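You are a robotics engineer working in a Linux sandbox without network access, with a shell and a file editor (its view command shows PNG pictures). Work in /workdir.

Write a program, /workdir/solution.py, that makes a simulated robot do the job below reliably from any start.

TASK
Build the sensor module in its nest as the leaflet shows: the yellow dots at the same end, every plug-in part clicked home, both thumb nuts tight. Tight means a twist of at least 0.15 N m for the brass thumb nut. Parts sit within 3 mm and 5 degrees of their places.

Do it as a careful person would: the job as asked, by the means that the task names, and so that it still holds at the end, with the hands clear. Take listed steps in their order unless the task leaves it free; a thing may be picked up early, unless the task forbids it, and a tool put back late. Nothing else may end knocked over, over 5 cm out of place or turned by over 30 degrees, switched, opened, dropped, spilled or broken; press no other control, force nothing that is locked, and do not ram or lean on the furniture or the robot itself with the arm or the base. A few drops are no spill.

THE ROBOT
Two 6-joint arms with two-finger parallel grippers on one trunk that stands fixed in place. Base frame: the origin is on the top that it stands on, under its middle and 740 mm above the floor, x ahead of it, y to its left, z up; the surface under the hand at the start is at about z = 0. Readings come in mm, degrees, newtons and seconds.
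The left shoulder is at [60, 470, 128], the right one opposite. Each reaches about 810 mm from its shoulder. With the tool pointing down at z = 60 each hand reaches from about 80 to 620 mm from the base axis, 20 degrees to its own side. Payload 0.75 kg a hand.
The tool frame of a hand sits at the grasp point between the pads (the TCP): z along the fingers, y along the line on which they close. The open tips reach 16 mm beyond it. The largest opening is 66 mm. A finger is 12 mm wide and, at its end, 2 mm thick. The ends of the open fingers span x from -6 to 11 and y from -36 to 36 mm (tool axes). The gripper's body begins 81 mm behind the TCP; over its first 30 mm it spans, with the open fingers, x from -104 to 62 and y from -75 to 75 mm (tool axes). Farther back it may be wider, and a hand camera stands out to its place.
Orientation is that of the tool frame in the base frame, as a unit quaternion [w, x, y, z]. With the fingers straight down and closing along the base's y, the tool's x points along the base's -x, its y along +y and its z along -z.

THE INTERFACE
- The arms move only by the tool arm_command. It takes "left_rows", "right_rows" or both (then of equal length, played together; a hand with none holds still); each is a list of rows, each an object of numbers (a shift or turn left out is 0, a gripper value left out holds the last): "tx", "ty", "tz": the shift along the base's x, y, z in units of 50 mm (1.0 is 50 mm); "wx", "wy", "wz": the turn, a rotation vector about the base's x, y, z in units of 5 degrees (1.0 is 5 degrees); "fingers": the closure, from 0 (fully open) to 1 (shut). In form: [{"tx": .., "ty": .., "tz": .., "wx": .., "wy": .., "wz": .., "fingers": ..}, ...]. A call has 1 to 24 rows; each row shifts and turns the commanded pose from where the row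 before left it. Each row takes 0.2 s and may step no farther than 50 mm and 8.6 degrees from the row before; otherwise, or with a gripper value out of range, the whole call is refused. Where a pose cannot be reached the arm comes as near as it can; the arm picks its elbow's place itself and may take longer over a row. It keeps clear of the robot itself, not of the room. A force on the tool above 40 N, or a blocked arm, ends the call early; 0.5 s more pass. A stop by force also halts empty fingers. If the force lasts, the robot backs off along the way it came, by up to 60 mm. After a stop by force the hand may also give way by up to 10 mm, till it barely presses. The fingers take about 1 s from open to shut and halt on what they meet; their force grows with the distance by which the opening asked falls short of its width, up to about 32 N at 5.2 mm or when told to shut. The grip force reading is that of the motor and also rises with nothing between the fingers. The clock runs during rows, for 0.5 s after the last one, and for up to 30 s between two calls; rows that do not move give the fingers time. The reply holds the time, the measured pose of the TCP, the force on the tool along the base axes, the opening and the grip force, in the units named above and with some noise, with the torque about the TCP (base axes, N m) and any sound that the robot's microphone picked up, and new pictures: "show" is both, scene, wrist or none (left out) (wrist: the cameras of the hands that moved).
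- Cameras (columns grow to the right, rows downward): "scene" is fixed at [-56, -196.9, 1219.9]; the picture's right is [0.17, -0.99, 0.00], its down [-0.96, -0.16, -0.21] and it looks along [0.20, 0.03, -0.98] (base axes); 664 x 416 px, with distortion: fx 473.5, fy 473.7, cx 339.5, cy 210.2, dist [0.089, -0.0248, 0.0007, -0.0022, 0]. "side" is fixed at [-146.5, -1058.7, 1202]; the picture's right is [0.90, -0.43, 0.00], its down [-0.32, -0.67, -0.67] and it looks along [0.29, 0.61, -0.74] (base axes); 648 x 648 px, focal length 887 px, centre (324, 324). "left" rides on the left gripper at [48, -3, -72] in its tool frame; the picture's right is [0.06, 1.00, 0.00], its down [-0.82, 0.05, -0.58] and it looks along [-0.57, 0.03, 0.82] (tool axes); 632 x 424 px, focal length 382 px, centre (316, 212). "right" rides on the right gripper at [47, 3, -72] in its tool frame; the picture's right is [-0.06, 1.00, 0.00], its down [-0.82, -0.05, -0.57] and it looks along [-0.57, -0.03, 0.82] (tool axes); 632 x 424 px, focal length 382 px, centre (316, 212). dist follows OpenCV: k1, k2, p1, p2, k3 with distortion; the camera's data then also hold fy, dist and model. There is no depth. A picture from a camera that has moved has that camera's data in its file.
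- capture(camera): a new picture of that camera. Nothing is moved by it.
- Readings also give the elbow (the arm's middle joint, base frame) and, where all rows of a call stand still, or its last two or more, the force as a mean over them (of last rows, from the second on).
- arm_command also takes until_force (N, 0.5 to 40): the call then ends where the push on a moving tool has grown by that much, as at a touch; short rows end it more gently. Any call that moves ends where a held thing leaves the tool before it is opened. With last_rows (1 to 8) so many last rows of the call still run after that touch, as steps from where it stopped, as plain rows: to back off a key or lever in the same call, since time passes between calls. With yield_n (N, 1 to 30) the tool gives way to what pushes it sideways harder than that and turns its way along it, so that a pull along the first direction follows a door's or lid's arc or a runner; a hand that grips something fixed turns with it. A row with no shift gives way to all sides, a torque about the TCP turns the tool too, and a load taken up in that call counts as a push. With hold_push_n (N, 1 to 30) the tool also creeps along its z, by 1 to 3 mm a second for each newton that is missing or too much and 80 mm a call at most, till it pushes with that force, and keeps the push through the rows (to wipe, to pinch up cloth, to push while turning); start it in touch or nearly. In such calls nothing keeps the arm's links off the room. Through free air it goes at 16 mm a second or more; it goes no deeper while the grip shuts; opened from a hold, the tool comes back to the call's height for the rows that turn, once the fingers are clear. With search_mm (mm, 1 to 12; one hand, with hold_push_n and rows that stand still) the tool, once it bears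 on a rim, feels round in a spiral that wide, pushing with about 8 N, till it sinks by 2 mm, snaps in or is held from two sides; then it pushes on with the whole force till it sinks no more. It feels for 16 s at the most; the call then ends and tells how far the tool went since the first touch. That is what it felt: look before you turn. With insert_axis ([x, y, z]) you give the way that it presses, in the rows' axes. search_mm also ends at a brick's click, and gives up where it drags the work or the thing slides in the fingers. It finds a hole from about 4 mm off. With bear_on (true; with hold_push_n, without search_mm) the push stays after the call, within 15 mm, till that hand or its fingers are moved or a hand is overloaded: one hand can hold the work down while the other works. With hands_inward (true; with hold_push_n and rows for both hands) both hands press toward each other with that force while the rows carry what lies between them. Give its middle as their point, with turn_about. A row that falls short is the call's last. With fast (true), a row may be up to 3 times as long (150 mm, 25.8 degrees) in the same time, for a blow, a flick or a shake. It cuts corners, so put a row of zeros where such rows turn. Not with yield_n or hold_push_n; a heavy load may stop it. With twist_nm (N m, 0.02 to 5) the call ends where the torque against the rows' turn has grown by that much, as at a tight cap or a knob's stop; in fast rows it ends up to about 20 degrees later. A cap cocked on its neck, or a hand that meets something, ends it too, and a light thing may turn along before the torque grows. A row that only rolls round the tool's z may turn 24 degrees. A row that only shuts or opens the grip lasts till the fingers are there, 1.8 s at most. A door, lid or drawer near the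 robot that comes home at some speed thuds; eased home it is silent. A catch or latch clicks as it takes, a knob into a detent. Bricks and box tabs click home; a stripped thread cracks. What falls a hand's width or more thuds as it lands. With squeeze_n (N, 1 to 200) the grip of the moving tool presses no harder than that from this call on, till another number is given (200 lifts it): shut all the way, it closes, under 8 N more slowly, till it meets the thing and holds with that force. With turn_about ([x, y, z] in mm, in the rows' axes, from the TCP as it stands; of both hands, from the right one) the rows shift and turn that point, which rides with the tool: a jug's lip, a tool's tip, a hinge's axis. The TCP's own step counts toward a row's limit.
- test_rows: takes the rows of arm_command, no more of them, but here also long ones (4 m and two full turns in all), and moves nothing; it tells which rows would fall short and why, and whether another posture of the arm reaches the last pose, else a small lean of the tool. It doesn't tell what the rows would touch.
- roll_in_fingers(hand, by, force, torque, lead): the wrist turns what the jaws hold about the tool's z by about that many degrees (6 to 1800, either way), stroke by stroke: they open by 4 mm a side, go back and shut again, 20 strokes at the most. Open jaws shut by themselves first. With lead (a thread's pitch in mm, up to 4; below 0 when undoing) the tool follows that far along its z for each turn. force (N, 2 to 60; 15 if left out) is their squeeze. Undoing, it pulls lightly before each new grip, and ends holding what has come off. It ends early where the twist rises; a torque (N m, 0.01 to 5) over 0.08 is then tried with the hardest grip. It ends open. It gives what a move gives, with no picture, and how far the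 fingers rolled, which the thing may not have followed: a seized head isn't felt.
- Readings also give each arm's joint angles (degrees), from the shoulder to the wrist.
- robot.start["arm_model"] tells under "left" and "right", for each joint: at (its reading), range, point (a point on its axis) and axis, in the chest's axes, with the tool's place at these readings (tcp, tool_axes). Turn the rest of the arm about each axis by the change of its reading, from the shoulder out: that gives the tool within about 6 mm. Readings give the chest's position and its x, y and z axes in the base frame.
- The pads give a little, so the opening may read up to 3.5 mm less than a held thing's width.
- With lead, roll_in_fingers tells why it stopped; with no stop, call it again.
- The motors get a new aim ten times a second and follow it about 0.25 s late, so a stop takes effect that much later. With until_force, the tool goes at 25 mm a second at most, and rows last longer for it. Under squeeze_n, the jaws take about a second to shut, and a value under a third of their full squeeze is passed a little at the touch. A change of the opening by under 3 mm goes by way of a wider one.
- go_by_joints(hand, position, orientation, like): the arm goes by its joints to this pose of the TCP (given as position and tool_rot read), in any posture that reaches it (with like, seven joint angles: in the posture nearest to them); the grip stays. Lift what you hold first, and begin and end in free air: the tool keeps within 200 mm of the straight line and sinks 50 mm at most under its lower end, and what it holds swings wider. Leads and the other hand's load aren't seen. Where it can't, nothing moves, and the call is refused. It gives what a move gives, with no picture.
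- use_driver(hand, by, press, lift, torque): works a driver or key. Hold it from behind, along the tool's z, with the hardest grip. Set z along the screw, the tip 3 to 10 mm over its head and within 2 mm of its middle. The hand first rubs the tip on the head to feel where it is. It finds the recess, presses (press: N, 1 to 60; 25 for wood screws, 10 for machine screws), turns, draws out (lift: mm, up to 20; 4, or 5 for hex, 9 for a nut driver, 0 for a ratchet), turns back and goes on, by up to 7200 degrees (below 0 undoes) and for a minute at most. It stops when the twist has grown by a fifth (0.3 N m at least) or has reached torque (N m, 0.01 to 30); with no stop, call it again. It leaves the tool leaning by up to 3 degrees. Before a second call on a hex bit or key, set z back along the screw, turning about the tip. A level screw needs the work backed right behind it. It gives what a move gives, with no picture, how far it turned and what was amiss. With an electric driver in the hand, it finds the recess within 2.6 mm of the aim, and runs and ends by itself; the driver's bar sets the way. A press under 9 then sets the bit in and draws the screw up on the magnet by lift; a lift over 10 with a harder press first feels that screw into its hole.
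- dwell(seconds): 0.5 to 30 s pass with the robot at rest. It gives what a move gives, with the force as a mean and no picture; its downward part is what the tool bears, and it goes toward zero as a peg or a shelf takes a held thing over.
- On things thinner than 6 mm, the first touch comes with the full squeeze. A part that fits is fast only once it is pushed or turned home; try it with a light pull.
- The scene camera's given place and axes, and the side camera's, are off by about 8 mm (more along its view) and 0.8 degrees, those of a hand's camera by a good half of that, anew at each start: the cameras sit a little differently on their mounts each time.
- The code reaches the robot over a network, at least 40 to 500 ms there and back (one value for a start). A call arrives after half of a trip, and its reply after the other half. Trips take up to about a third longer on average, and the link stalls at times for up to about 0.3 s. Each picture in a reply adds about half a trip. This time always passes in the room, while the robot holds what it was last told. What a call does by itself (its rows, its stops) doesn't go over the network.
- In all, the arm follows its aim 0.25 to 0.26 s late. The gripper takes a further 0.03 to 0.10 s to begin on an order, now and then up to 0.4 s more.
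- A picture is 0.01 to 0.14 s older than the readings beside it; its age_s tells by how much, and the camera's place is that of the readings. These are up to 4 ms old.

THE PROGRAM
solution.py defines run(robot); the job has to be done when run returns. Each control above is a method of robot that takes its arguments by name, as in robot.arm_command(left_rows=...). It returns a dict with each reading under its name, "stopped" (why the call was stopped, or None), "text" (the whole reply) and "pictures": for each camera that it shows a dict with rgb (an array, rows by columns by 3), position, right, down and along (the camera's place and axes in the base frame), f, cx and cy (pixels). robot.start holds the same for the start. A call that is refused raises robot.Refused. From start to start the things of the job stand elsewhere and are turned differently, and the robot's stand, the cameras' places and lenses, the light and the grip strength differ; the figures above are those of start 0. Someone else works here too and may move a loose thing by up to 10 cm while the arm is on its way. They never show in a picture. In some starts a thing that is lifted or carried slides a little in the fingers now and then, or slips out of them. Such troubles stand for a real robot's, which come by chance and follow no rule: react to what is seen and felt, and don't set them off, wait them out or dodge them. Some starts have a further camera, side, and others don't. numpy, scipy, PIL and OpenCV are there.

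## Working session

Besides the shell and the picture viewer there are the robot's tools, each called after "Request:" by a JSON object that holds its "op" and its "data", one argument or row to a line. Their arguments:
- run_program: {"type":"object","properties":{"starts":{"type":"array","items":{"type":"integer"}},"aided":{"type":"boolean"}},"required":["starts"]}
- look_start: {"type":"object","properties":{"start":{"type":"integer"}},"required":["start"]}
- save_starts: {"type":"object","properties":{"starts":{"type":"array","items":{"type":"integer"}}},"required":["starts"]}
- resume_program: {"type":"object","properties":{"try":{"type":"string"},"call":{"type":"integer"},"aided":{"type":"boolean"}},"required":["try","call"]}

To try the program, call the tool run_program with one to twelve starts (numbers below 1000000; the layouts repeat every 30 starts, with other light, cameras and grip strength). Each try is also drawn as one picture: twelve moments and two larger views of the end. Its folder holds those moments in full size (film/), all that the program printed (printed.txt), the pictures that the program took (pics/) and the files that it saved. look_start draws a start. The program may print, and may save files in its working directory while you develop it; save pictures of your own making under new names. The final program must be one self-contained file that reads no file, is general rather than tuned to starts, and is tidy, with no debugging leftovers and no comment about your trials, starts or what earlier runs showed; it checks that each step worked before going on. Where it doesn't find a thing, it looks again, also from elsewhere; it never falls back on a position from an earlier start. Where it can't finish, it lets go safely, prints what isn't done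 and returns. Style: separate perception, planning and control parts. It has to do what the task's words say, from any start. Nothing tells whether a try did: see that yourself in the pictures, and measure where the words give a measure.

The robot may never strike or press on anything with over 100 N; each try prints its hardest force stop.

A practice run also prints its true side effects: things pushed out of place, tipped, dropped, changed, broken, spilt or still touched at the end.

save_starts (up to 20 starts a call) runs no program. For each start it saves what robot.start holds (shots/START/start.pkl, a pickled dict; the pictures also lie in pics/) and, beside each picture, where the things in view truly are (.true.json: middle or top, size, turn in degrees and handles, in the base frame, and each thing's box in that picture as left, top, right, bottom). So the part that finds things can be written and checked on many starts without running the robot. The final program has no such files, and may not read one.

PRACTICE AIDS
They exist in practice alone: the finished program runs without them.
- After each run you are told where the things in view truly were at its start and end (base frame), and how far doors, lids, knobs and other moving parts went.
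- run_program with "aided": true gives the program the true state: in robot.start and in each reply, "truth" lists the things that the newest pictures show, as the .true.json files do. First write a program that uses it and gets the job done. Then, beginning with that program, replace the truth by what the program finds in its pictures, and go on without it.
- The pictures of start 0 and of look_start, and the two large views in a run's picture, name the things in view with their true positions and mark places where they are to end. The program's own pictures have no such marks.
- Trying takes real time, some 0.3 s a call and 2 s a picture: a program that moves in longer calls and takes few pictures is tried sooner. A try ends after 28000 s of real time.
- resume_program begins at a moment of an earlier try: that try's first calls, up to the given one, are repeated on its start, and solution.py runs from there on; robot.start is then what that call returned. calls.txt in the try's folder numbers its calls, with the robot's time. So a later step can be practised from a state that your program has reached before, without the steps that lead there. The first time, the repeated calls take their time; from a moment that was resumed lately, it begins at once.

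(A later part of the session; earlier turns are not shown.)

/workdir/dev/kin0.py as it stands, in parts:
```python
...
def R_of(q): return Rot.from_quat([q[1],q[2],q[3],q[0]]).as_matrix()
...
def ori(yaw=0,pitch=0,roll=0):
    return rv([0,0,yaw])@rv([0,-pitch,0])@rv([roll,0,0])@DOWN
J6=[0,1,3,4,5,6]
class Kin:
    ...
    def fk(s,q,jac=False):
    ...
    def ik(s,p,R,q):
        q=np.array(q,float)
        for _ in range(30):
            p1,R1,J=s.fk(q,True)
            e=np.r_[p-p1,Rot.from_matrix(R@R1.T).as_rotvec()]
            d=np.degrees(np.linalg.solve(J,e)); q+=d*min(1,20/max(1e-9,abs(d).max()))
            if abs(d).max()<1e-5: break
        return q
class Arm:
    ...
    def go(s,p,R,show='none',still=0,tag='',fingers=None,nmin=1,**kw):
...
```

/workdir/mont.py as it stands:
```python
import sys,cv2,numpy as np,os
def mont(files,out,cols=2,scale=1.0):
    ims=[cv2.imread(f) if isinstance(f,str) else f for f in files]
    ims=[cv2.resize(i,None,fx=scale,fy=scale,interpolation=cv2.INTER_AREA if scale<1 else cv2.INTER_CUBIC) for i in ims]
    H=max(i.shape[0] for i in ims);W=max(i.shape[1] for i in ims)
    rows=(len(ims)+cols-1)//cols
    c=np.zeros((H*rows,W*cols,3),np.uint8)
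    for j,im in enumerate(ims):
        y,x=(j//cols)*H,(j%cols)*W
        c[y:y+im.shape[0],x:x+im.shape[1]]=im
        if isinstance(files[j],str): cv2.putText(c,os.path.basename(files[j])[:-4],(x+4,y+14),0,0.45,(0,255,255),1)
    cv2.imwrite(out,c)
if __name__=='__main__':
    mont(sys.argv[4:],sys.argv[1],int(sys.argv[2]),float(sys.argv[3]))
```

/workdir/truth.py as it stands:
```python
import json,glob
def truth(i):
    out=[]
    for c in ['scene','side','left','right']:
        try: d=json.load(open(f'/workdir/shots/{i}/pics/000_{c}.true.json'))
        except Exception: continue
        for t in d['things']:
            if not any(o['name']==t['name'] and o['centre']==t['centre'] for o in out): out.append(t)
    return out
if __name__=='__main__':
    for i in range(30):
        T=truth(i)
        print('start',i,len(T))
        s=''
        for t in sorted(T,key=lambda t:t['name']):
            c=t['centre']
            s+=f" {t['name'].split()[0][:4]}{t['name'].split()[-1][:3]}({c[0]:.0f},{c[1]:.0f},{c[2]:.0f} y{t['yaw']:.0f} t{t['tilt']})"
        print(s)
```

Request:
{"op": "run_program", "data": {
  "starts": [5]
}}

```text
start 5: the program ran to its end; ended at 177 s after 202 calls; force stops 0; side effects: none; picture: runs/005_start5/film.png
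truly, at the start (base frame, mm): circuit board middle [100.0, -292.0, 14.0], turned -161.0 degrees; clear cover middle [480.0, -366.0, 28.0], turned -175.0 degrees; spacer middle [432.0, 390.0, 6.0], turned -93.0 degrees; spacer middle [80.0, 226.0, 7.0], turned -130.0 degrees; spacer middle [384.0, -65.0, 7.0], turned -112.0 degrees; spacer middle [253.0, 492.0, 7.0], turned 59.0 degrees; terminal plug middle [382.0, 470.0, 7.0], turned 101.0 degrees; blade fuse middle [210.0, 486.0, 5.0], turned 5.0 degrees; blade fuse middle [469.0, 52.0, 5.0], turned -33.0 degrees; relay middle [310.0, 471.0, 7.0], turned 65.0 degrees; red sensor card middle [240.0, 255.0, 25.0], turned -90.0 degrees; blue sensor card middle [300.0, 405.0, 25.0], turned -90.0 degrees; yellow sensor card middle [240.0, 355.0, 25.0], turned -90.0 degrees; terminal plug middle [300.0, 305.0, 21.0], turned -90.0 degrees; brass thumb nut middle [477.0, 342.0, 8.0], turned 101.0 degrees; brass thumb nut middle [575.0, 223.0, 8.0], turned -47.0 degrees
truly, at the end (base frame, mm): circuit board middle [100.0, -292.0, 14.0], turned -161.0 degrees; clear cover middle [480.0, -366.0, 28.0], turned -175.0 degrees; spacer middle [432.0, 390.0, 6.0], turned -93.0 degrees; spacer middle [80.0, 226.0, 7.0], turned -130.0 degrees; spacer middle [384.0, -65.0, 7.0], turned -112.0 degrees; spacer middle [253.0, 492.0, 7.0], turned 59.0 degrees; terminal plug middle [382.0, 470.0, 7.0], turned 101.0 degrees; blade fuse middle [210.0, 486.0, 5.0], turned 5.0 degrees; blade fuse middle [469.0, 52.0, 5.0], turned -33.0 degrees; relay middle [310.0, 471.0, 7.0], turned 65.0 degrees; red sensor card middle [240.0, 255.0, 25.0], turned -90.0 degrees; blue sensor card middle [300.0, 405.0, 25.0], turned -90.0 degrees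; yellow sensor card middle [240.0, 355.0, 25.0], turned -90.0 degrees; terminal plug middle [300.0, 305.0, 21.0], turned -90.0 degrees; brass thumb nut middle [477.0, 342.0, 8.0], turned 101.0 degrees; brass thumb nut middle [575.0, 223.0, 8.0], turned -47.0 degrees
```

```bash
cd /workdir; cat > dev/an1.py <<'E'
import sys; sys.path.insert(0,'/workdir/dev')
from kin0 import *
np.set_printoptions(suppress=True,linewidth=200,precision=2)
st,log=pickle.load(open('runs/005_start5/log.pkl','rb'))
k=Kin(st,'left')
E=[];T=[];D=[]
for n,e in enumerate(log):
    o=e['o'];qr=np.array(o['left_joint angles'])[J6]
    p,R,J=k.fk(qr,True)
    D.append(np.r_[p-o['left_position'],Rot.from_matrix(R@R_of(o['left_tool_rot']).T).as_rotvec(degrees=True)])
    q=k.ik(np.array(o['left_position']),R_of(o['left_tool_rot']),qr)
    tau=J.T@np.r_[np.array(o['left_contact_force'])/1000,o['left_moment']]
    E.append(e['q']-q);T.append(tau)
    if n<101 and (n%16 in(1,2,4,6,8,10,11,14,15,0) or n>96): print(e['tag'],(e['q']-log[0]['q']),'| err',e['q']-q,'| tau',tau)
E=np.array(E);T=np.array(T);D=np.array(D)
print('fk-read',D.mean(0),D.std(0))
for j in range(6):
    c=np.polyfit(E[:,j],T[:,j],1);print(j,c,c[0]*57.3,np.std(T[:,j]-np.polyval(c,E[:,j])))
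E
python3 dev/an1.py
```

```text
 [0. 0. 0. 0. 0. 0.] | err [-0.51  0.34 -0.8   0.44 -0.6  -0.71] | tau [-0.12  1.1   5.   -0.02  3.44 -0.05]
j0 [ 3.  0. -0.  0.  0. -0.] | err [-0.36  0.24 -0.74  0.62 -0.22 -0.73] | tau [ 0.    1.7   5.42 -0.11  3.03 -0.03]
j0 [ 2.7 -0.   0.  -0.  -0.   0. ] | err [-0.82  0.16 -0.59  0.62 -0.29 -0.66] | tau [0.18 0.72 3.68 0.17 2.6  0.07]
j0 [ 2.1  0.  -0.  -0.   0.   0. ] | err [-0.75  0.19 -0.47  0.57 -0.33 -0.66] | tau [ 0.21  1.11  4.51  0.08  2.84 -0.02]
j0 [ 1.5  0.  -0.   0.   0.   0. ] | err [-0.65  0.1  -0.36  0.58 -0.35 -0.54] | tau [ 0.24  0.68  3.22  0.11  2.14 -0.01]
j0 [ 0.9  0.  -0.   0.   0.  -0. ] | err [-0.81  0.12 -0.23  0.68 -0.44 -0.58] | tau [ 0.43  1.33  5.17  0.32  2.72 -0.01]
j0 [ 0.3 -0.   0.   0.   0.   0. ] | err [-0.83 -0.02 -0.04  0.69 -0.5  -0.57] | tau [0.82 0.39 2.97 0.52 1.73 0.01]
j0 [-0. -0.  0.  0.  0. -0.] | err [-0.81  0.06 -0.12  0.74 -0.33 -0.49] | tau [-0.23 -1.05 -0.6  -0.07  0.4   0.02]
j0 [-0.3 -0.   0.   0.   0.   0. ] | err [-1.04  0.03 -0.16  0.84 -0.21 -0.78] | tau [ 0.03 -0.52  0.6   0.13  0.53  0.02]
j0 [-3. -0.  0. -0.  0.  0.] | err [-0.71 -0.07 -0.01  0.66 -0.61 -0.69] | tau [0.38 0.07 0.95 0.12 0.64 0.  ]
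j0 [-0.  0. -0.  0.  0. -0.] | err [-0.28  0.03 -0.21  0.75 -0.47 -0.65] | tau [ 0.14 -0.63 -0.4  -0.02  0.35 -0.02]
j1 [-0.  3. -0. -0.  0. -0.] | err [-0.45  0.69 -0.25  0.69 -0.19 -0.71] | tau [-0.   -2.49 -2.21 -0.12  0.01 -0.06]
j1 [-0.   2.7 -0.  -0.   0.  -0. ] | err [-0.43  0.31 -0.34  0.64 -0.18 -0.68] | tau [-0.11 -0.27  1.2  -0.14  0.76 -0.02]
j1 [-0.   2.1 -0.  -0.   0.  -0. ] | err [-0.44 -0.29 -0.38  0.64 -0.14 -0.69] | tau [-0.23  0.26  1.4  -0.16  0.71 -0.04]
j1 [ 0.   1.5  0.  -0.  -0.   0. ] | err [-0.5  -0.91 -0.33  0.7  -0.26 -0.64] | tau [ 0.3   0.86  0.09  0.23 -0.5  -0.04]
j1 [-0.   0.9  0.   0.  -0.  -0. ] | err [-0.49 -1.5  -0.29  0.69 -0.32 -0.76] | tau [ 0.19  2.49  1.64  0.03 -0.39  0.02]
j1 [ 0.   0.3 -0.   0.   0.   0. ] | err [-0.46 -1.79 -0.29  0.59 -0.43 -0.7 ] | tau [-0.38  2.34  0.06 -0.11 -1.32  0.01]
j1 [-0. -0.  0.  0.  0. -0.] | err [-0.54 -1.87 -0.18  0.68 -0.44 -0.79] | tau [-0.25  2.67  0.42 -0.06 -1.24  0.01]
j1 [ 0.  -0.3 -0.  -0.   0.   0. ] | err [-0.52 -1.8  -0.19  0.62 -0.45 -0.64] | tau [-0.46  1.21 -2.14 -0.14 -1.89  0.  ]
j1 [ 0. -3.  0. -0.  0.  0.] | err [-0.46 -1.74 -0.22  0.56 -0.36 -0.56] | tau [-0.18  1.46 -0.83 -0.08 -1.46 -0.02]
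j1 [-0. -0.  0.  0. -0.  0.] | err [-0.52  0.42 -0.19  0.73 -0.37 -0.65] | tau [-0.24 -0.16  2.04 -0.03  1.54 -0.03]
j2 [-0.  0.  3. -0.  0.  0.] | err [-0.58  0.14  0.77  0.74 -0.5  -0.73] | tau [ 0.06 -2.3  -2.01 -0.03 -0.34  0.01]
j2 [ 0.  -0.   2.7 -0.   0.   0. ] | err [-0.54  0.05  0.21  0.48 -0.42 -0.76] | tau [-0.06 -1.14  0.55 -0.12  0.61  0.01]
j2 [-0.   0.   2.1 -0.  -0.  -0. ] | err [-0.57  0.02 -0.37  0.58 -0.36 -0.8 ] | tau [ 0.44 -0.5   0.77  0.2   1.2  -0.01]
j2 [0.  0.  1.5 0.  0.  0. ] | err [-0.52  0.   -0.5   0.63 -0.4  -0.76] | tau [0.46 1.36 4.66 0.22 2.51 0.01]
j2 [-0.   0.   0.9 -0.   0.  -0. ] | err [-0.48 -0.09 -0.05  0.56 -0.75 -0.7 ] | tau [ 0.43  1.2   4.4   0.18  2.39 -0.04]
j2 [ 0.   0.   0.3 -0.   0.   0. ] | err [-0.48 -0.09 -0.57  0.6  -0.4  -0.72] | tau [-0.    1.09  3.16  0.1   2.09 -0.01]
j2 [-0. -0.  0. -0.  0. -0.] | err [-0.49 -0.08 -0.32  0.59 -0.46 -0.72] | tau [-0.24  1.46  4.55  0.03  2.25 -0.01]
j2 [-0.   0.  -0.3 -0.   0.  -0. ] | err [-0.48 -0.07 -0.39  0.59 -0.45 -0.7 ] | tau [0.25 1.44 4.85 0.11 2.63 0.  ]
j2 [ 0.  0. -3. -0. -0.  0.] | err [-0.51 -0.18 -0.61  0.69 -0.56 -0.74] | tau [-0.35  1.67  4.61 -0.01  2.45  0.01]
j2 [-0. -0.  0.  0. -0. -0.] | err [-0.43 -0.14  0.14  0.48 -0.4  -0.52] | tau [ 0.29 -1.98 -3.21  0.08 -1.16  0.03]
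j3 [ 0. -0.  0.  3. -0.  0.] | err [-0.45 -0.13  0.07  0.93 -0.49 -0.63] | tau [-0.12 -0.44  0.6  -0.18  0.55 -0.02]
j3 [-0.  -0.   0.   2.7  0.  -0. ] | err [-0.49 -0.13  0.04  0.63 -0.47 -0.68] | tau [ 0.16 -0.85 -0.74  0.01  0.04 -0.04]
j3 [ 0.   0.  -0.   2.1  0.   0. ] | err [-0.45 -0.13 -0.03  0.55 -0.39 -0.62] | tau [-0.28 -1.44 -1.64 -0.   -0.19  0.02]
j3 [-0.   0.  -0.   1.5  0.  -0. ] | err [-0.49 -0.12 -0.05  0.47 -0.36 -0.76] | tau [ 0.09 -1.91 -3.05  0.17 -0.92 -0.02]
j3 [-0.   0.  -0.   0.9  0.   0. ] | err [-0.49 -0.08 -0.2   0.39 -0.24 -0.62] | tau [-0.47 -1.27 -1.98 -0.04 -0.7   0.05]
j3 [-0.   0.  -0.   0.3  0.  -0. ] | err [-0.46 -0.13 -0.16  0.21 -0.27 -0.44] | tau [ 0.05 -0.58 -0.41  0.16  0.07  0.03]
j3 [-0. -0.  0. -0.  0. -0.] | err [-0.46 -0.15 -0.14  0.43 -0.26 -0.43] | tau [-0.23 -0.21  0.64  0.03  0.59  0.01]
j3 [-0.  -0.   0.  -0.3 -0.  -0. ] | err [-0.48 -0.19 -0.12  0.71 -0.33 -0.55] | tau [-0.14 -0.7  -0.53  0.01  0.01 -0.01]
j3 [-0.  0. -0. -3.  0. -0.] | err [-0.45 -0.15 -0.15  0.15 -0.39 -0.47] | tau [0.12 0.49 1.18 0.21 0.23 0.06]
j3 [-0.  0. -0.  0.  0. -0.] | err [-0.61 -0.18 -0.14  1.06 -0.42 -0.7 ] | tau [-0.24 -0.31 -0.04 -0.22  0.19 -0.03]
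j4 [ 0.  0. -0. -0.  3.  0.] | err [-0.57 -0.18 -0.13  0.64  0.15 -0.68] | tau [-0.45 -0.23 -0.97 -0.22 -0.91 -0.02]
j4 [-0.  -0.   0.   0.   2.7 -0. ] | err [-0.54 -0.25 -0.06  0.59 -0.31 -0.65] | tau [ 0.28 -0.66 -1.    0.13 -0.61  0.  ]
j4 [-0.  -0.   0.   0.   2.1 -0. ] | err [-0.54 -0.25 -0.08  0.59 -0.89 -0.65] | tau [0.45 0.97 3.22 0.26 1.79 0.03]
j4 [ 0.  -0.  -0.   0.   1.5  0. ] | err [-0.61 -0.25 -0.06  0.68 -0.94 -0.72] | tau [-0.   -0.44  0.31  0.1   0.83  0.03]
j4 [-0.  -0.   0.   0.   0.9 -0. ] | err [-0.56 -0.2  -0.14  0.51 -0.69 -0.65] | tau [ 0.26 -0.46  0.16  0.24  0.67  0.05]
j4 [-0.  -0.   0.   0.   0.3 -0. ] | err [-0.55 -0.22 -0.08  0.5  -0.82 -0.64] | tau [ 0.13 -0.17  0.38  0.18  0.71  0.03]
j4 [-0. -0.  0.  0.  0.  0.] | err [-0.54 -0.25 -0.03  0.5  -1.15 -0.64] | tau [0.22 1.22 4.97 0.25 3.12 0.04]
j4 [ 0.   0.  -0.   0.  -0.3  0. ] | err [-0.54 -0.23 -0.05  0.59 -0.88 -0.65] | tau [-0.05 -0.08  0.14  0.09  0.48  0.04]
j4 [-0.  0. -0.  0. -3. -0.] | err [-0.44 -0.25 -0.07  0.43 -0.77 -0.52] | tau [ 0.27 -1.26 -1.6   0.15 -0.21  0.05]
j4 [-0. -0.  0. -0.  0. -0.] | err [-0.42 -0.22 -0.12  0.58 -0.01 -0.53] | tau [ 0.3  -0.86 -1.8   0.1  -1.18 -0.03]
j5 [-0. -0.  0. -0. -0.  3.] | err [-0.53 -0.21 -0.15  0.73 -0.3  -0.3 ] | tau [-0.38  0.13  0.76 -0.06  0.15 -0.05]
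j5 [-0.  -0.   0.  -0.   0.   2.7] | err [-0.53 -0.21 -0.15  0.73 -0.3  -0.6 ] | tau [-0.28 -0.07  0.61 -0.03  0.15  0.  ]
j5 [-0.  -0.   0.  -0.   0.   2.1] | err [-0.54 -0.2  -0.17  0.73 -0.3  -0.76] | tau [-0.01 -0.15  0.02 -0.06  0.21  0.04]
j5 [-0.  -0.   0.  -0.   0.   1.5] | err [-0.56 -0.24 -0.15  0.79 -0.37 -0.92] | tau [ 0.03 -1.13 -2.55  0.01 -1.06  0.07]
j5 [-0.  -0.   0.  -0.   0.   0.9] | err [-0.51 -0.28 -0.12  0.69 -0.42 -0.66] | tau [ 0.48  0.52  1.13  0.19  0.45 -0.01]
j5 [-0.  -0.   0.  -0.   0.   0.3] | err [-0.5  -0.28 -0.1   0.69 -0.43 -0.68] | tau [0.3  0.01 0.73 0.11 0.42 0.02]
j5 [-0. -0.  0. -0.  0. -0.] | err [-0.5  -0.28 -0.1   0.69 -0.43 -0.86] | tau [-0.46 -1.17 -1.8  -0.26 -0.54 -0.  ]
j5 [-0.  -0.   0.  -0.   0.  -0.3] | err [-0.5  -0.28 -0.13  0.7  -0.39 -0.59] | tau [ 0.24 -0.3  -0.44  0.12 -0.06  0.03]
j5 [ 0. -0.  0. -0. -0. -3.] | err [-0.51 -0.27 -0.14  0.72 -0.38 -0.9 ] | tau [-0.03 -0.44 -0.49 -0.03  0.    0.04]
j5 [-0. -0.  0.  0.  0.  0.] | err [-0.5  -0.29 -0.14  0.7  -0.37 -0.06] | tau [-0.06 -0.31 -0.16 -0.11  0.09 -0.02]
wait [-0. -0.  0.  0.  0.  0.] | err [-0.5  -0.27 -0.17  0.7  -0.37 -0.29] | tau [ 0.46 -0.2  -0.28  0.11 -0.04 -0.04]
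wait [-0. -0.  0.  0.  0.  0.] | err [-0.46 -0.34 -0.05  0.7  -0.41 -0.25] | tau [-0.1  -0.02  0.08 -0.13  0.15 -0.09]
wait [-0. -0. -0. -0.  0. -0.] | err [-0.46 -0.34 -0.07  0.7  -0.4  -0.25] | tau [-0.05 -0.34 -0.11 -0.07  0.16 -0.03]
wait [-0. -0. -0. -0.  0. -0.] | err [-0.46 -0.34 -0.07  0.7  -0.4  -0.25] | tau [ 0.22  0.07  0.25  0.02  0.21 -0.08]
fk-read [-0.06  0.07  0.06 -0.01  0.01 -0.01] [0.23 0.22 0.24 0.06 0.06 0.06]
0 [-0.49 -0.22] -28.04720822670289 0.2593705521647685
1 [-0.5  0.1] -28.512782868657325 0.8186853559750534
2 [-5.29 -1.11] -302.8705562276608 1.9448151874438413
3 [-0.28  0.2 ] -15.858760005009676 0.14191943353198253
4 [-0.5  -0.09] -28.806513770633497 1.2903352966608121
5 [-0.02 -0.  ] -1.005221719961085 0.03402206255717987
```

```bash
cd /workdir; cat > dev/an1.py <<'E'
import sys; sys.path.insert(0,'/workdir/dev')
from kin0 import *
import matplotlib
np.set_printoptions(suppress=True,linewidth=200,precision=2)
E
python3 dev/an1.py; cat > dev/an1.py <<'E'
import sys; sys.path.insert(0,'/workdir/dev')
from kin0 import *
np.set_printoptions(suppress=True,linewidth=200,precision=2)
st,log=pickle.load(open('runs/005_start5/log.pkl','rb'))
k=Kin(st,'left')
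for n,e in enumerate(log):
    o=e['o'];qr=np.array(o['left_joint angles'])[J6]
    if 17<=n<49 or 81<=n<90 or n in (0,101) or n>197: print(e['tag'],(e['q']-log[0 if n<101 else 101]['q'])[:3],'|',e['q']-qr,'|',np.array(o['left_position'])-e['p'],o['left_contact_force'],o['left_moment'])
E
python3 dev/an1.py
```

```text
 [0. 0. 0.] | [-0.5   0.44 -0.89  0.44 -0.52 -0.66] | [-4.7  4.1 -1.6] [-6.7, 13.4, -2.3] [0.38, 0.26, -0.05]
j1 [-0.  3. -0.] | [-0.4   0.74 -0.19  0.64 -0.22 -0.66] | [-1.67  1.21  3.84] [1.3, -2.1, 7.0] [0.41, 0.15, -0.06]
j1 [-0.   2.7 -0. ] | [-0.4   0.34 -0.39  0.64 -0.22 -0.66] | [-1.87  1.5   0.64] [-2.3, 5.0, -0.2] [-0.26, -0.23, -0.03]
j1 [-0.   2.4 -0. ] | [-0.4   0.04 -0.39  0.64 -0.22 -0.66] | [-1.96  1.49 -1.67] [3.9, -7.1, 4.9] [0.41, 0.19, -0.01]
j1 [-0.   2.1 -0. ] | [-0.4  -0.26 -0.39  0.64 -0.12 -0.66] | [-1.95  1.46 -3.97] [-1.7, 4.5, -1.2] [-0.18, -0.14, -0.04]
j1 [ 0.   1.8 -0. ] | [-0.4  -0.56 -0.39  0.64 -0.32 -0.66] | [-2.23  1.83 -6.08] [3.2, -3.8, 0.5] [0.32, 0.28, 0.02]
j1 [0.  1.5 0. ] | [-0.5  -0.86 -0.39  0.64 -0.22 -0.66] | [-2.21  1.48 -8.28] [0.2, -1.7, -2.4] [-0.19, 0.03, -0.04]
j1 [0.  1.2 0. ] | [-0.5  -1.16 -0.39  0.64 -0.22 -0.66] | [ -2.18   1.32 -10.39] [1.9, -5.0, -3.2] [0.11, 0.01, -0.01]
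j1 [-0.   0.9  0. ] | [-0.5  -1.46 -0.29  0.64 -0.32 -0.66] | [ -2.14   1.36 -12.39] [-0.6, 0.1, -6.9] [-0.31, -0.26, 0.01]
j1 [0.  0.6 0. ] | [-0.5  -1.66 -0.29  0.64 -0.42 -0.66] | [ -2.5    1.38 -13.89] [5.3, -8.0, -2.8] [0.37, 0.28, -0.01]
j1 [ 0.   0.3 -0. ] | [-0.5  -1.76 -0.29  0.64 -0.42 -0.66] | [ -2.35   1.5  -14.5 ] [3.3, -4.3, -6.0] [-0.2, -0.04, 0.01]
j1 [-0. -0.  0.] | [-0.5  -1.86 -0.19  0.64 -0.42 -0.66] | [ -2.3   0.9 -14.6] [2.8, -4.0, -6.8] [-0.21, -0.06, 0.01]
j1 [ 0.  -0.1 -0. ] | [-0.5  -1.76 -0.19  0.64 -0.42 -0.66] | [ -2.38   0.87 -13.93] [4.7, -6.7, -3.7] [0.04, 0.1, -0.01]
j1 [ 0.  -0.2  0. ] | [-0.5  -1.86 -0.19  0.64 -0.42 -0.66] | [ -2.36   0.83 -14.47] [3.8, -6.1, -3.9] [0.05, 0.08, -0.02]
j1 [ 0.  -0.3 -0. ] | [-0.5  -1.76 -0.19  0.64 -0.42 -0.66] | [ -2.34   0.89 -14.1 ] [6.3, -9.5, -1.7] [0.3, 0.25, 0.01]
j1 [ 0. -3.  0.] | [-0.5  -1.76 -0.19  0.54 -0.42 -0.66] | [ -1.78   0.28 -13.88] [3.6, -5.7, -3.3] [-0.12, -0.04, -0.02]
j1 [-0. -0.  0.] | [-0.5   0.44 -0.09  0.74 -0.42 -0.66] | [-2.2  1.4  2.1] [-3.2, 7.3, -0.2] [-0.08, 0.06, -0.03]
j2 [-0.  0.  3.] | [-0.5   0.24  0.71  0.74 -0.42 -0.66] | [-0.52 -2.37  4.86] [0.5, -1.3, 5.4] [-0.07, -0.1, 0.01]
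j2 [ 0.  -0.   2.7] | [-0.5   0.04  0.21  0.54 -0.52 -0.66] | [-2.19 -0.62  1.49] [-2.4, 4.8, 1.5] [-0.37, -0.31, 0.0]
j2 [-0.   0.   2.4] | [-0.5   0.04 -0.09  0.64 -0.52 -0.66] | [-2.66  0.72 -0.1 ] [-2.7, 7.7, -0.9] [-0.02, 0.1, 0.0]
j2 [-0.   0.   2.1] | [-0.5   0.04 -0.39  0.64 -0.42 -0.66] | [-3.23  1.65 -1.58] [-2.6, 2.6, 2.3] [0.42, 0.22, -0.01]
j2 [-0.   0.   1.8] | [-0.5   0.04 -0.39  0.64 -0.42 -0.66] | [-3.2   2.18 -1.78] [-8.0, 12.2, -4.9] [-0.26, -0.17, -0.03]
j2 [0.  0.  1.5] | [-0.5   0.04 -0.49  0.54 -0.42 -0.66] | [-3.16  2.5  -2.38] [-7.5, 11.6, -4.2] [-0.16, -0.12, 0.01]
j2 [ 0.  -0.   1.2] | [-0.5   0.04 -0.39  0.54 -0.52 -0.66] | [-3.01  2.52 -1.99] [-8.6, 13.1, -5.0] [-0.21, -0.15, 0.03]
j2 [-0.   0.   0.9] | [-0.5  -0.06 -0.09  0.54 -0.62 -0.66] | [-2.66  1.72 -0.81] [-7.1, 11.3, -4.0] [-0.2, -0.13, -0.04]
j2 [0.  0.  0.6] | [-0.5  -0.06 -0.29  0.54 -0.62 -0.66] | [-3.11  2.52 -1.93] [-7.0, 13.2, -4.8] [-0.24, -0.14, 0.02]
j2 [0.  0.  0.3] | [-0.5  -0.06 -0.59  0.54 -0.42 -0.66] | [-3.16  2.81 -3.56] [-3.9, 7.3, -1.9] [0.35, 0.29, 0.0]
j2 [-0. -0.  0.] | [-0.5  -0.06 -0.39  0.64 -0.42 -0.66] | [-2.8  1.9 -2.2] [-5.8, 12.1, -5.1] [-0.42, -0.08, -0.01]
j2 [ 0.  -0.  -0.1] | [-0.5  -0.06 -0.29  0.64 -0.42 -0.66] | [-2.71  1.89 -1.91] [-6.3, 13.6, -5.4] [-0.35, -0.08, 0.01]
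j2 [ 0.   0.  -0.2] | [-0.5  -0.06 -0.39  0.64 -0.42 -0.66] | [-2.83  2.19 -2.33] [-5.5, 7.6, -2.9] [0.01, -0.08, 0.03]
j2 [-0.   0.  -0.3] | [-0.5  -0.06 -0.39  0.54 -0.42 -0.66] | [-2.84  2.18 -2.45] [-7.3, 12.4, -4.7] [-0.19, -0.13, 0.0]
j2 [ 0.  0. -3.] | [-0.5  -0.06 -0.69  0.74 -0.42 -0.66] | [-3.4   3.16 -4.66] [-5.4, 11.8, -5.3] [-0.21, 0.03, 0.0]
j2 [-0. -0.  0.] | [-0.5  -0.06  0.01  0.54 -0.32 -0.66] | [-1.7 -0.1 -0.3] [2.6, -6.5, 5.6] [0.22, 0.05, 0.03]
j5 [-0. -0.  0.] | [-0.5  -0.26 -0.09  0.64 -0.42 -0.16] | [-2.   0.8 -2.3] [-0.5, 3.1, -1.5] [-0.46, -0.08, -0.05]
j5 [-0. -0.  0.] | [-0.5  -0.26 -0.09  0.64 -0.42 -0.46] | [-2.   0.8 -2.3] [-0.8, 2.9, -1.0] [-0.43, -0.12, 0.0]
j5 [-0. -0.  0.] | [-0.5  -0.26 -0.09  0.64 -0.42 -0.76] | [-2.1  0.8 -2.3] [-0.5, 3.3, -1.5] [-0.42, -0.08, -0.03]
j5 [-0. -0.  0.] | [-0.5  -0.26 -0.09  0.64 -0.42 -0.66] | [-2.1  0.8 -2.3] [-0.2, 0.2, 0.7] [0.17, 0.0, 0.04]
j5 [ 0. -0. -0.] | [-0.5  -0.26 -0.09  0.64 -0.42 -0.56] | [-2.1  0.9 -2.4] [2.9, -5.9, 3.1] [0.26, 0.07, 0.04]
j5 [-0. -0.  0.] | [-0.5  -0.26 -0.09  0.64 -0.42 -0.86] | [-2.1  1.  -2.5] [3.0, -6.1, 3.7] [0.27, 0.1, 0.07]
j5 [-0. -0.  0.] | [-0.5  -0.26 -0.19  0.64 -0.42 -0.76] | [-2.1  1.  -2.6] [-0.1, -0.2, 2.0] [0.18, 0.03, 0.03]
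j5 [-0. -0.  0.] | [-0.5  -0.26 -0.19  0.64 -0.42 -0.56] | [-2.1  1.  -2.6] [-2.4, 2.1, -1.7] [-0.1, -0.1, -0.01]
j5 [-0.  0. -0.] | [-0.5  -0.26 -0.09  0.64 -0.42 -0.86] | [-2.   1.  -2.6] [-1.2, 1.9, -1.4] [-0.12, -0.12, 0.01]
 [0. 0. 0.] | [-0.64 -0.55  0.52  0.42 -1.02 -0.69] | [-1.  -1.   0.1] [11.5, -8.0, 2.3] [0.28, 0.32, 0.0]
wait [0. 0. 0.] | [-0.54  0.75 -0.48  0.52 -0.32 -0.69] | [-3.8  1.2  1. ] [6.2, -3.5, 4.1] [0.14, 0.35, -0.01]
wait [ 0.  0. -0.] | [-0.54  0.75 -0.58  0.52 -0.32 -0.69] | [-3.9  1.4  0.7] [5.0, -1.7, 2.7] [0.16, 0.29, -0.02]
wait [ 0.  0. -0.] | [-0.54  0.75 -0.58  0.52 -0.32 -0.69] | [-4.1  1.4  0.5] [4.6, -2.3, 2.2] [0.14, 0.28, -0.01]
wait [ 0.  0. -0.] | [-0.54  0.75 -0.58  0.52 -0.32 -0.69] | [-4.2  1.5  0.3] [3.9, -1.3, 1.7] [0.1, 0.23, -0.07]Traceback (most recent call last):
  File "/workdir/dev/an1.py", line 3, in <module>
    import matplotlib
ModuleNotFoundError: No module named 'matplotlib'
```

```bash
cd /workdir
cat > solution.py <<'E'
import sys; sys.path.insert(0,'/workdir/dev')
from kin0 import *
CAM={'left':(np.array([48,-3,-72.]),np.array([-.57,.03,.82])),'right':(np.array([47,3,-72.]),np.array([-.57,-.03,.82]))}
def look(A,target,dist,yaw,pitch,roll=0,**kw):
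    R=ori(yaw,pitch,roll);c,a=CAM[A.side]
    return A.go(np.array(target)-R@(c+a*dist),R,show='wrist',**kw)
def run(robot):
    log=[]
    L=Arm(robot,'left',log);R=Arm(robot,'right',log)
    L.go([400,200,200],ori(0,-30));R.go([350,-200,200],ori(0,-30))
    for f in (0,.3,.6,.8,1,0):
        for A in (L,R): A.go(A.p,A.R,fingers=f,still=6,show='wrist',tag='fingers')
    # the other gripper
    R.go([330,-90,200],ori(0,0))
    look(L,[330,-90,230],200,-90,40,tag='grip')
    R.go([330,-90,200],ori(90,0));L.go(L.p,L.R,show='wrist',tag='grip')
    R.go([330,-90,200],ori(90,0),fingers=.8,still=5);L.go(L.p,L.R,show='wrist',tag='grip')
    look(L,[330,-90,290],330,-90,40,tag='grip')
    R.go([330,-90,200],ori(0,0),fingers=0);L.go(L.p,L.R,show='wrist',tag='grip')
    R.go([400,-366,250],ori(0,0))
    L.go([300,330,200],ori(0,-30))
    for t,d,y,p in [([310,330,10],330,0,-35),([290,330,10],220,0,-35),([270,330,10],170,0,0),([270,305,20],150,-60,0),([270,305,20],150,-100,0),([270,380,20],150,50,0),([280,330,10],260,-90,-10),([280,330,10],260,60,-10)]:
        look(L,t,d,y,p,tag='tray')
    for t,d,y,p in [([260,20,20],380,0,-35),([260,20,20],250,0,-20),([260,100,20],200,0,-35),([260,100,20],170,0,0),([260,80,20],200,-60,0),([260,60,20],220,-90,0),([260,0,20],280,-90,-10),([260,100,20],200,40,0),([260,100,20],200,-40,20)]:
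        look(L,t,d,y,p,tag='nest')
    L.go([300,400,200],ori(0,0))
    for t in ([382,470,7],[310,471,7],[477,342,8],[469,52,5]):
        for d,y,p in [(150,0,-35),(135,-50,0),(135,40,0)]:
            look(L,t,d,y-(40 if t[1]<100 else 0),p,tag='part')
        L.go(L.p+[0,0,60],L.R)
    L.go([300,400,200],ori(0,0))
    for t,d,y,p in [([260,0,20],380,0,-35),([260,-20,20],250,0,-20),([260,-100,20],200,0,-35),([260,-100,20],170,0,0),([260,-80,20],200,60,0),([260,-60,20],220,90,0),([260,0,20],280,90,-10),([260,-100,20],200,-40,0),([260,-100,20],200,40,20)]:
        look(R,t,d,y,p,tag='nest')
    R.go([200,-250,200],ori(0,0))
    for t,d,y,p in [([100,-292,14],260,109,-35),([100,-292,14],200,109,-10),([130,-282,14],160,70,-20),([70,-302,14],160,130,-20),([100,-292,14],220,19,-20),([100,-292,14],220,60,0)]:
        look(R,t,d,y,p,tag='board')
    R.go([300,-350,250],ori(0,0))
    for t,d,y,p in [([480,-366,28],350,90,-35),([480,-366,28],330,90,0),([480,-366,28],330,0,-30),([370,-376,10],220,0,-35),([370,-376,10],200,60,0),([370,-376,10],200,-60,0)]:
        look(R,t,d,y,p,tag='cover')
    pickle.dump((robot.start,log),open('log.pkl','wb'))
E
```

```text
(no output)
```

Request:
{"op": "run_program", "data": {
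  "starts": [5]
}}

```text
start 5: the program ran to its end; ended at 180 s after 83 calls; force stops 0; side effects: none; picture: runs/006_start5/film.png
truly, at the start (base frame, mm): circuit board middle [100.0, -292.0, 14.0], turned -161.0 degrees; clear cover middle [480.0, -366.0, 28.0], turned -175.0 degrees; spacer middle [432.0, 390.0, 6.0], turned -93.0 degrees; spacer middle [80.0, 226.0, 7.0], turned -130.0 degrees; spacer middle [384.0, -65.0, 7.0], turned -112.0 degrees; spacer middle [253.0, 492.0, 7.0], turned 59.0 degrees; terminal plug middle [382.0, 470.0, 7.0], turned 101.0 degrees; blade fuse middle [210.0, 486.0, 5.0], turned 5.0 degrees; blade fuse middle [469.0, 52.0, 5.0], turned -33.0 degrees; relay middle [310.0, 471.0, 7.0], turned 65.0 degrees; red sensor card middle [240.0, 255.0, 25.0], turned -90.0 degrees; blue sensor card middle [300.0, 405.0, 25.0], turned -90.0 degrees; yellow sensor card middle [240.0, 355.0, 25.0], turned -90.0 degrees; terminal plug middle [300.0, 305.0, 21.0], turned -90.0 degrees; brass thumb nut middle [477.0, 342.0, 8.0], turned 101.0 degrees; brass thumb nut middle [575.0, 223.0, 8.0], turned -47.0 degrees
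truly, at the end (base frame, mm): circuit board middle [100.0, -292.0, 14.0], turned -161.0 degrees; clear cover middle [480.0, -366.0, 28.0], turned -175.0 degrees; spacer middle [432.0, 382.0, 6.0], turned -76.0 degrees; spacer middle [80.0, 226.0, 7.0], turned -130.0 degrees; spacer middle [384.0, -65.0, 7.0], turned -112.0 degrees; spacer middle [253.0, 492.0, 7.0], turned 59.0 degrees; terminal plug middle [392.0, 460.0, 7.0], turned 110.0 degrees; blade fuse middle [210.0, 486.0, 5.0], turned 5.0 degrees; blade fuse middle [469.0, 52.0, 5.0], turned -33.0 degrees; relay middle [330.0, 465.0, 7.0], turned 83.0 degrees; red sensor card middle [237.0, 254.0, 25.0], turned -90.0 degrees; blue sensor card middle [296.0, 404.0, 25.0], turned -90.0 degrees; yellow sensor card middle [236.0, 354.0, 25.0], turned -90.0 degrees; terminal plug middle [297.0, 304.0, 21.0], turned -90.0 degrees; brass thumb nut middle [484.0, 330.0, 8.0], turned 95.0 degrees; brass thumb nut middle [575.0, 223.0, 8.0], turned -47.0 degrees
```

```bash
cd /workdir; python3 -c "
import pickle,cv2,numpy as np
from mont import mont
st,log=pickle.load(open('runs/006_start5/log.pkl','rb'))
for n,e in enumerate(log):
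    o=e['o']
    if e['tag']: print(n,e['side'][0],e['tag'],o[e['side']+'_width'],o['stopped'] or '',end='; ')
mont([log[n]['o']['pictures'][log[n]['side']]['rgb'][::-1,::-1,::-1] for n in range(len(log)) if log[n]['tag']=='grip']+[log[10]['o']['pictures']['left']['rgb'][::-1,::-1,::-1]],'pics/a.png',2,1.0)
"
```

```text
2 l fingers 66.0 ; 3 r fingers 66.0 ; 4 l fingers 46.0 ; 5 r fingers 46.0 ; 6 l fingers 26.0 ; 7 r fingers 26.0 ; 8 l fingers 13.1 ; 9 r fingers 13.1 ; 10 l fingers 0.0 ; 11 r fingers 0.0 ; 12 l fingers 66.0 ; 13 r fingers 66.0 ; 15 l grip 66.0 ; 17 l grip 66.0 ; 19 l grip 66.0 ; 20 l grip 66.0 ; 22 l grip 66.0 ; 25 l tray 66.0 ; 26 l tray 66.0 ; 27 l tray 66.0 ; 28 l tray 66.0 ; 29 l tray 66.0 ; 30 l tray 66.0 ; 31 l tray 66.0 ; 32 l tray 66.0 ; 33 l nest 66.0 ; 34 l nest 66.0 ; 35 l nest 66.0 ; 36 l nest 66.0 ; 37 l nest 66.0 ; 38 l nest 66.0 ; 39 l nest 66.0 ; 40 l nest 66.0 ; 41 l nest 66.0 ; 43 l part 66.0 ; 44 l part 64.4 ; 45 l part 66.0 ; 47 l part 66.0 ; 48 l part 64.6 ; 49 l part 66.0 ; 51 l part 66.0 ; 52 l part 64.6 ; 53 l part 66.0 ; 55 l part 66.0 ; 56 l part 64.4 ; 57 l part 66.0 ; 60 r nest 65.5 ; 61 r nest 65.5 ; 62 r nest 65.5 ; 63 r nest 65.5 ; 64 r nest 65.5 ; 65 r nest 65.5 ; 66 r nest 65.5 ; 67 r nest 65.5 ; 68 r nest 65.5 ; 70 r board 65.5 ; 71 r board 65.5 ; 72 r board 65.5 ; 73 r board 65.5 ; 74 r board 65.5 ; 75 r board 65.5 ; 77 r cover 65.5 ; 78 r cover 65.5 ; 79 r cover 65.5 ; 80 r cover 65.5 ; 81 r cover 65.5 ; 82 r cover 65.5 ; 
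```

View /workdir/pics/a.png

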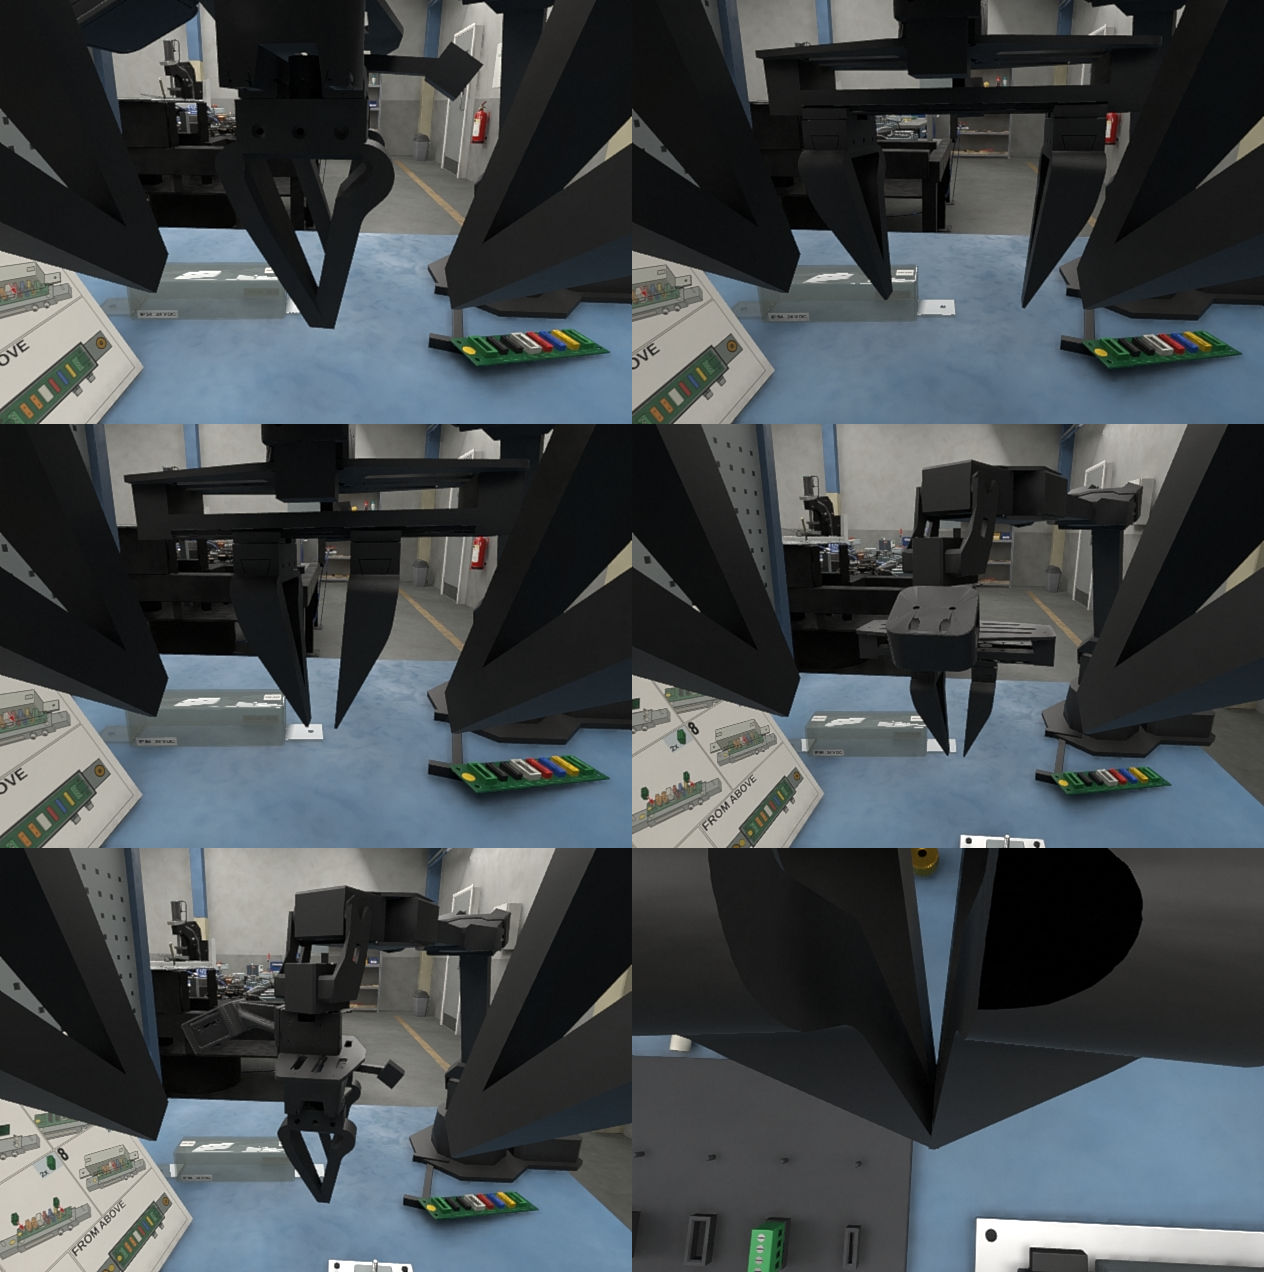

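```bash
cd /workdir; python3 -c "
import pickle,cv2,numpy as np
from mont import mont
st,log=pickle.load(open('runs/006_start5/log.pkl','rb'))
for n in range(42,59):
    e=log[n];o=e['o'];print(n,e['p'].round(0),o['left_position'],o['left_contact_force'])
mont([log[n]['o']['pictures'][log[n]['side']]['rgb'][::-1,::-1,::-1][100:424,130:530] for n in [43,44,45,47,48,49,51,52,53,55,56,57]],'pics/a.png',3,1.2)
"
```

```text
42 [300. 400. 200.] [294.0, 443.2, 169.4] [-9.7, 0.1, -6.3]
43 [381. 468.  70.] [374.0, 511.8, 44.6] [-12.8, -3.0, -1.5]
44 [363. 492.  46.] [355.1, 535.1, 18.7] [0.3, -1.6, 15.1]
45 [360. 451.  46.] [359.1, 501.7, 18.9] [11.7, 8.9, 5.5]
46 [360. 451. 106.] [352.3, 496.1, 68.0] [0.4, 1.1, -9.4]
47 [309. 470.  70.] [302.5, 513.9, 42.5] [-12.1, -1.3, -1.0]
48 [291. 493.  46.] [283.9, 535.8, 19.0] [4.2, -0.3, 9.6]
49 [288. 452.  46.] [287.5, 500.8, 18.9] [10.9, 8.5, 2.7]
50 [288. 452. 106.] [280.3, 497.6, 69.9] [1.1, 2.0, -9.2]
51 [476. 340.  71.] [468.7, 387.8, 40.5] [-18.0, 2.4, 0.2]
52 [458. 364.  47.] [450.0, 407.9, 18.8] [1.1, -2.5, 15.7]
53 [455. 323.  47.] [453.6, 374.5, 19.8] [-5.9, 5.3, 0.4]
54 [455. 323. 107.] [446.5, 371.9, 62.6] [-0.7, 0.5, -8.8]
55 [467.  52.  68.] [459.5, 148.9, 35.9] [4.0, -1.9, 0.9]
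56 [468.  81.  44.] [456.0, 175.1, 23.2] [0.6, -1.0, 17.5]
57 [440.  51.  44.] [445.2, 154.0, 22.4] [5.8, 4.5, 0.7]
58 [440.  51. 104.] [430.7, 149.9, 57.3] [0.0, 0.8, -7.9]
```

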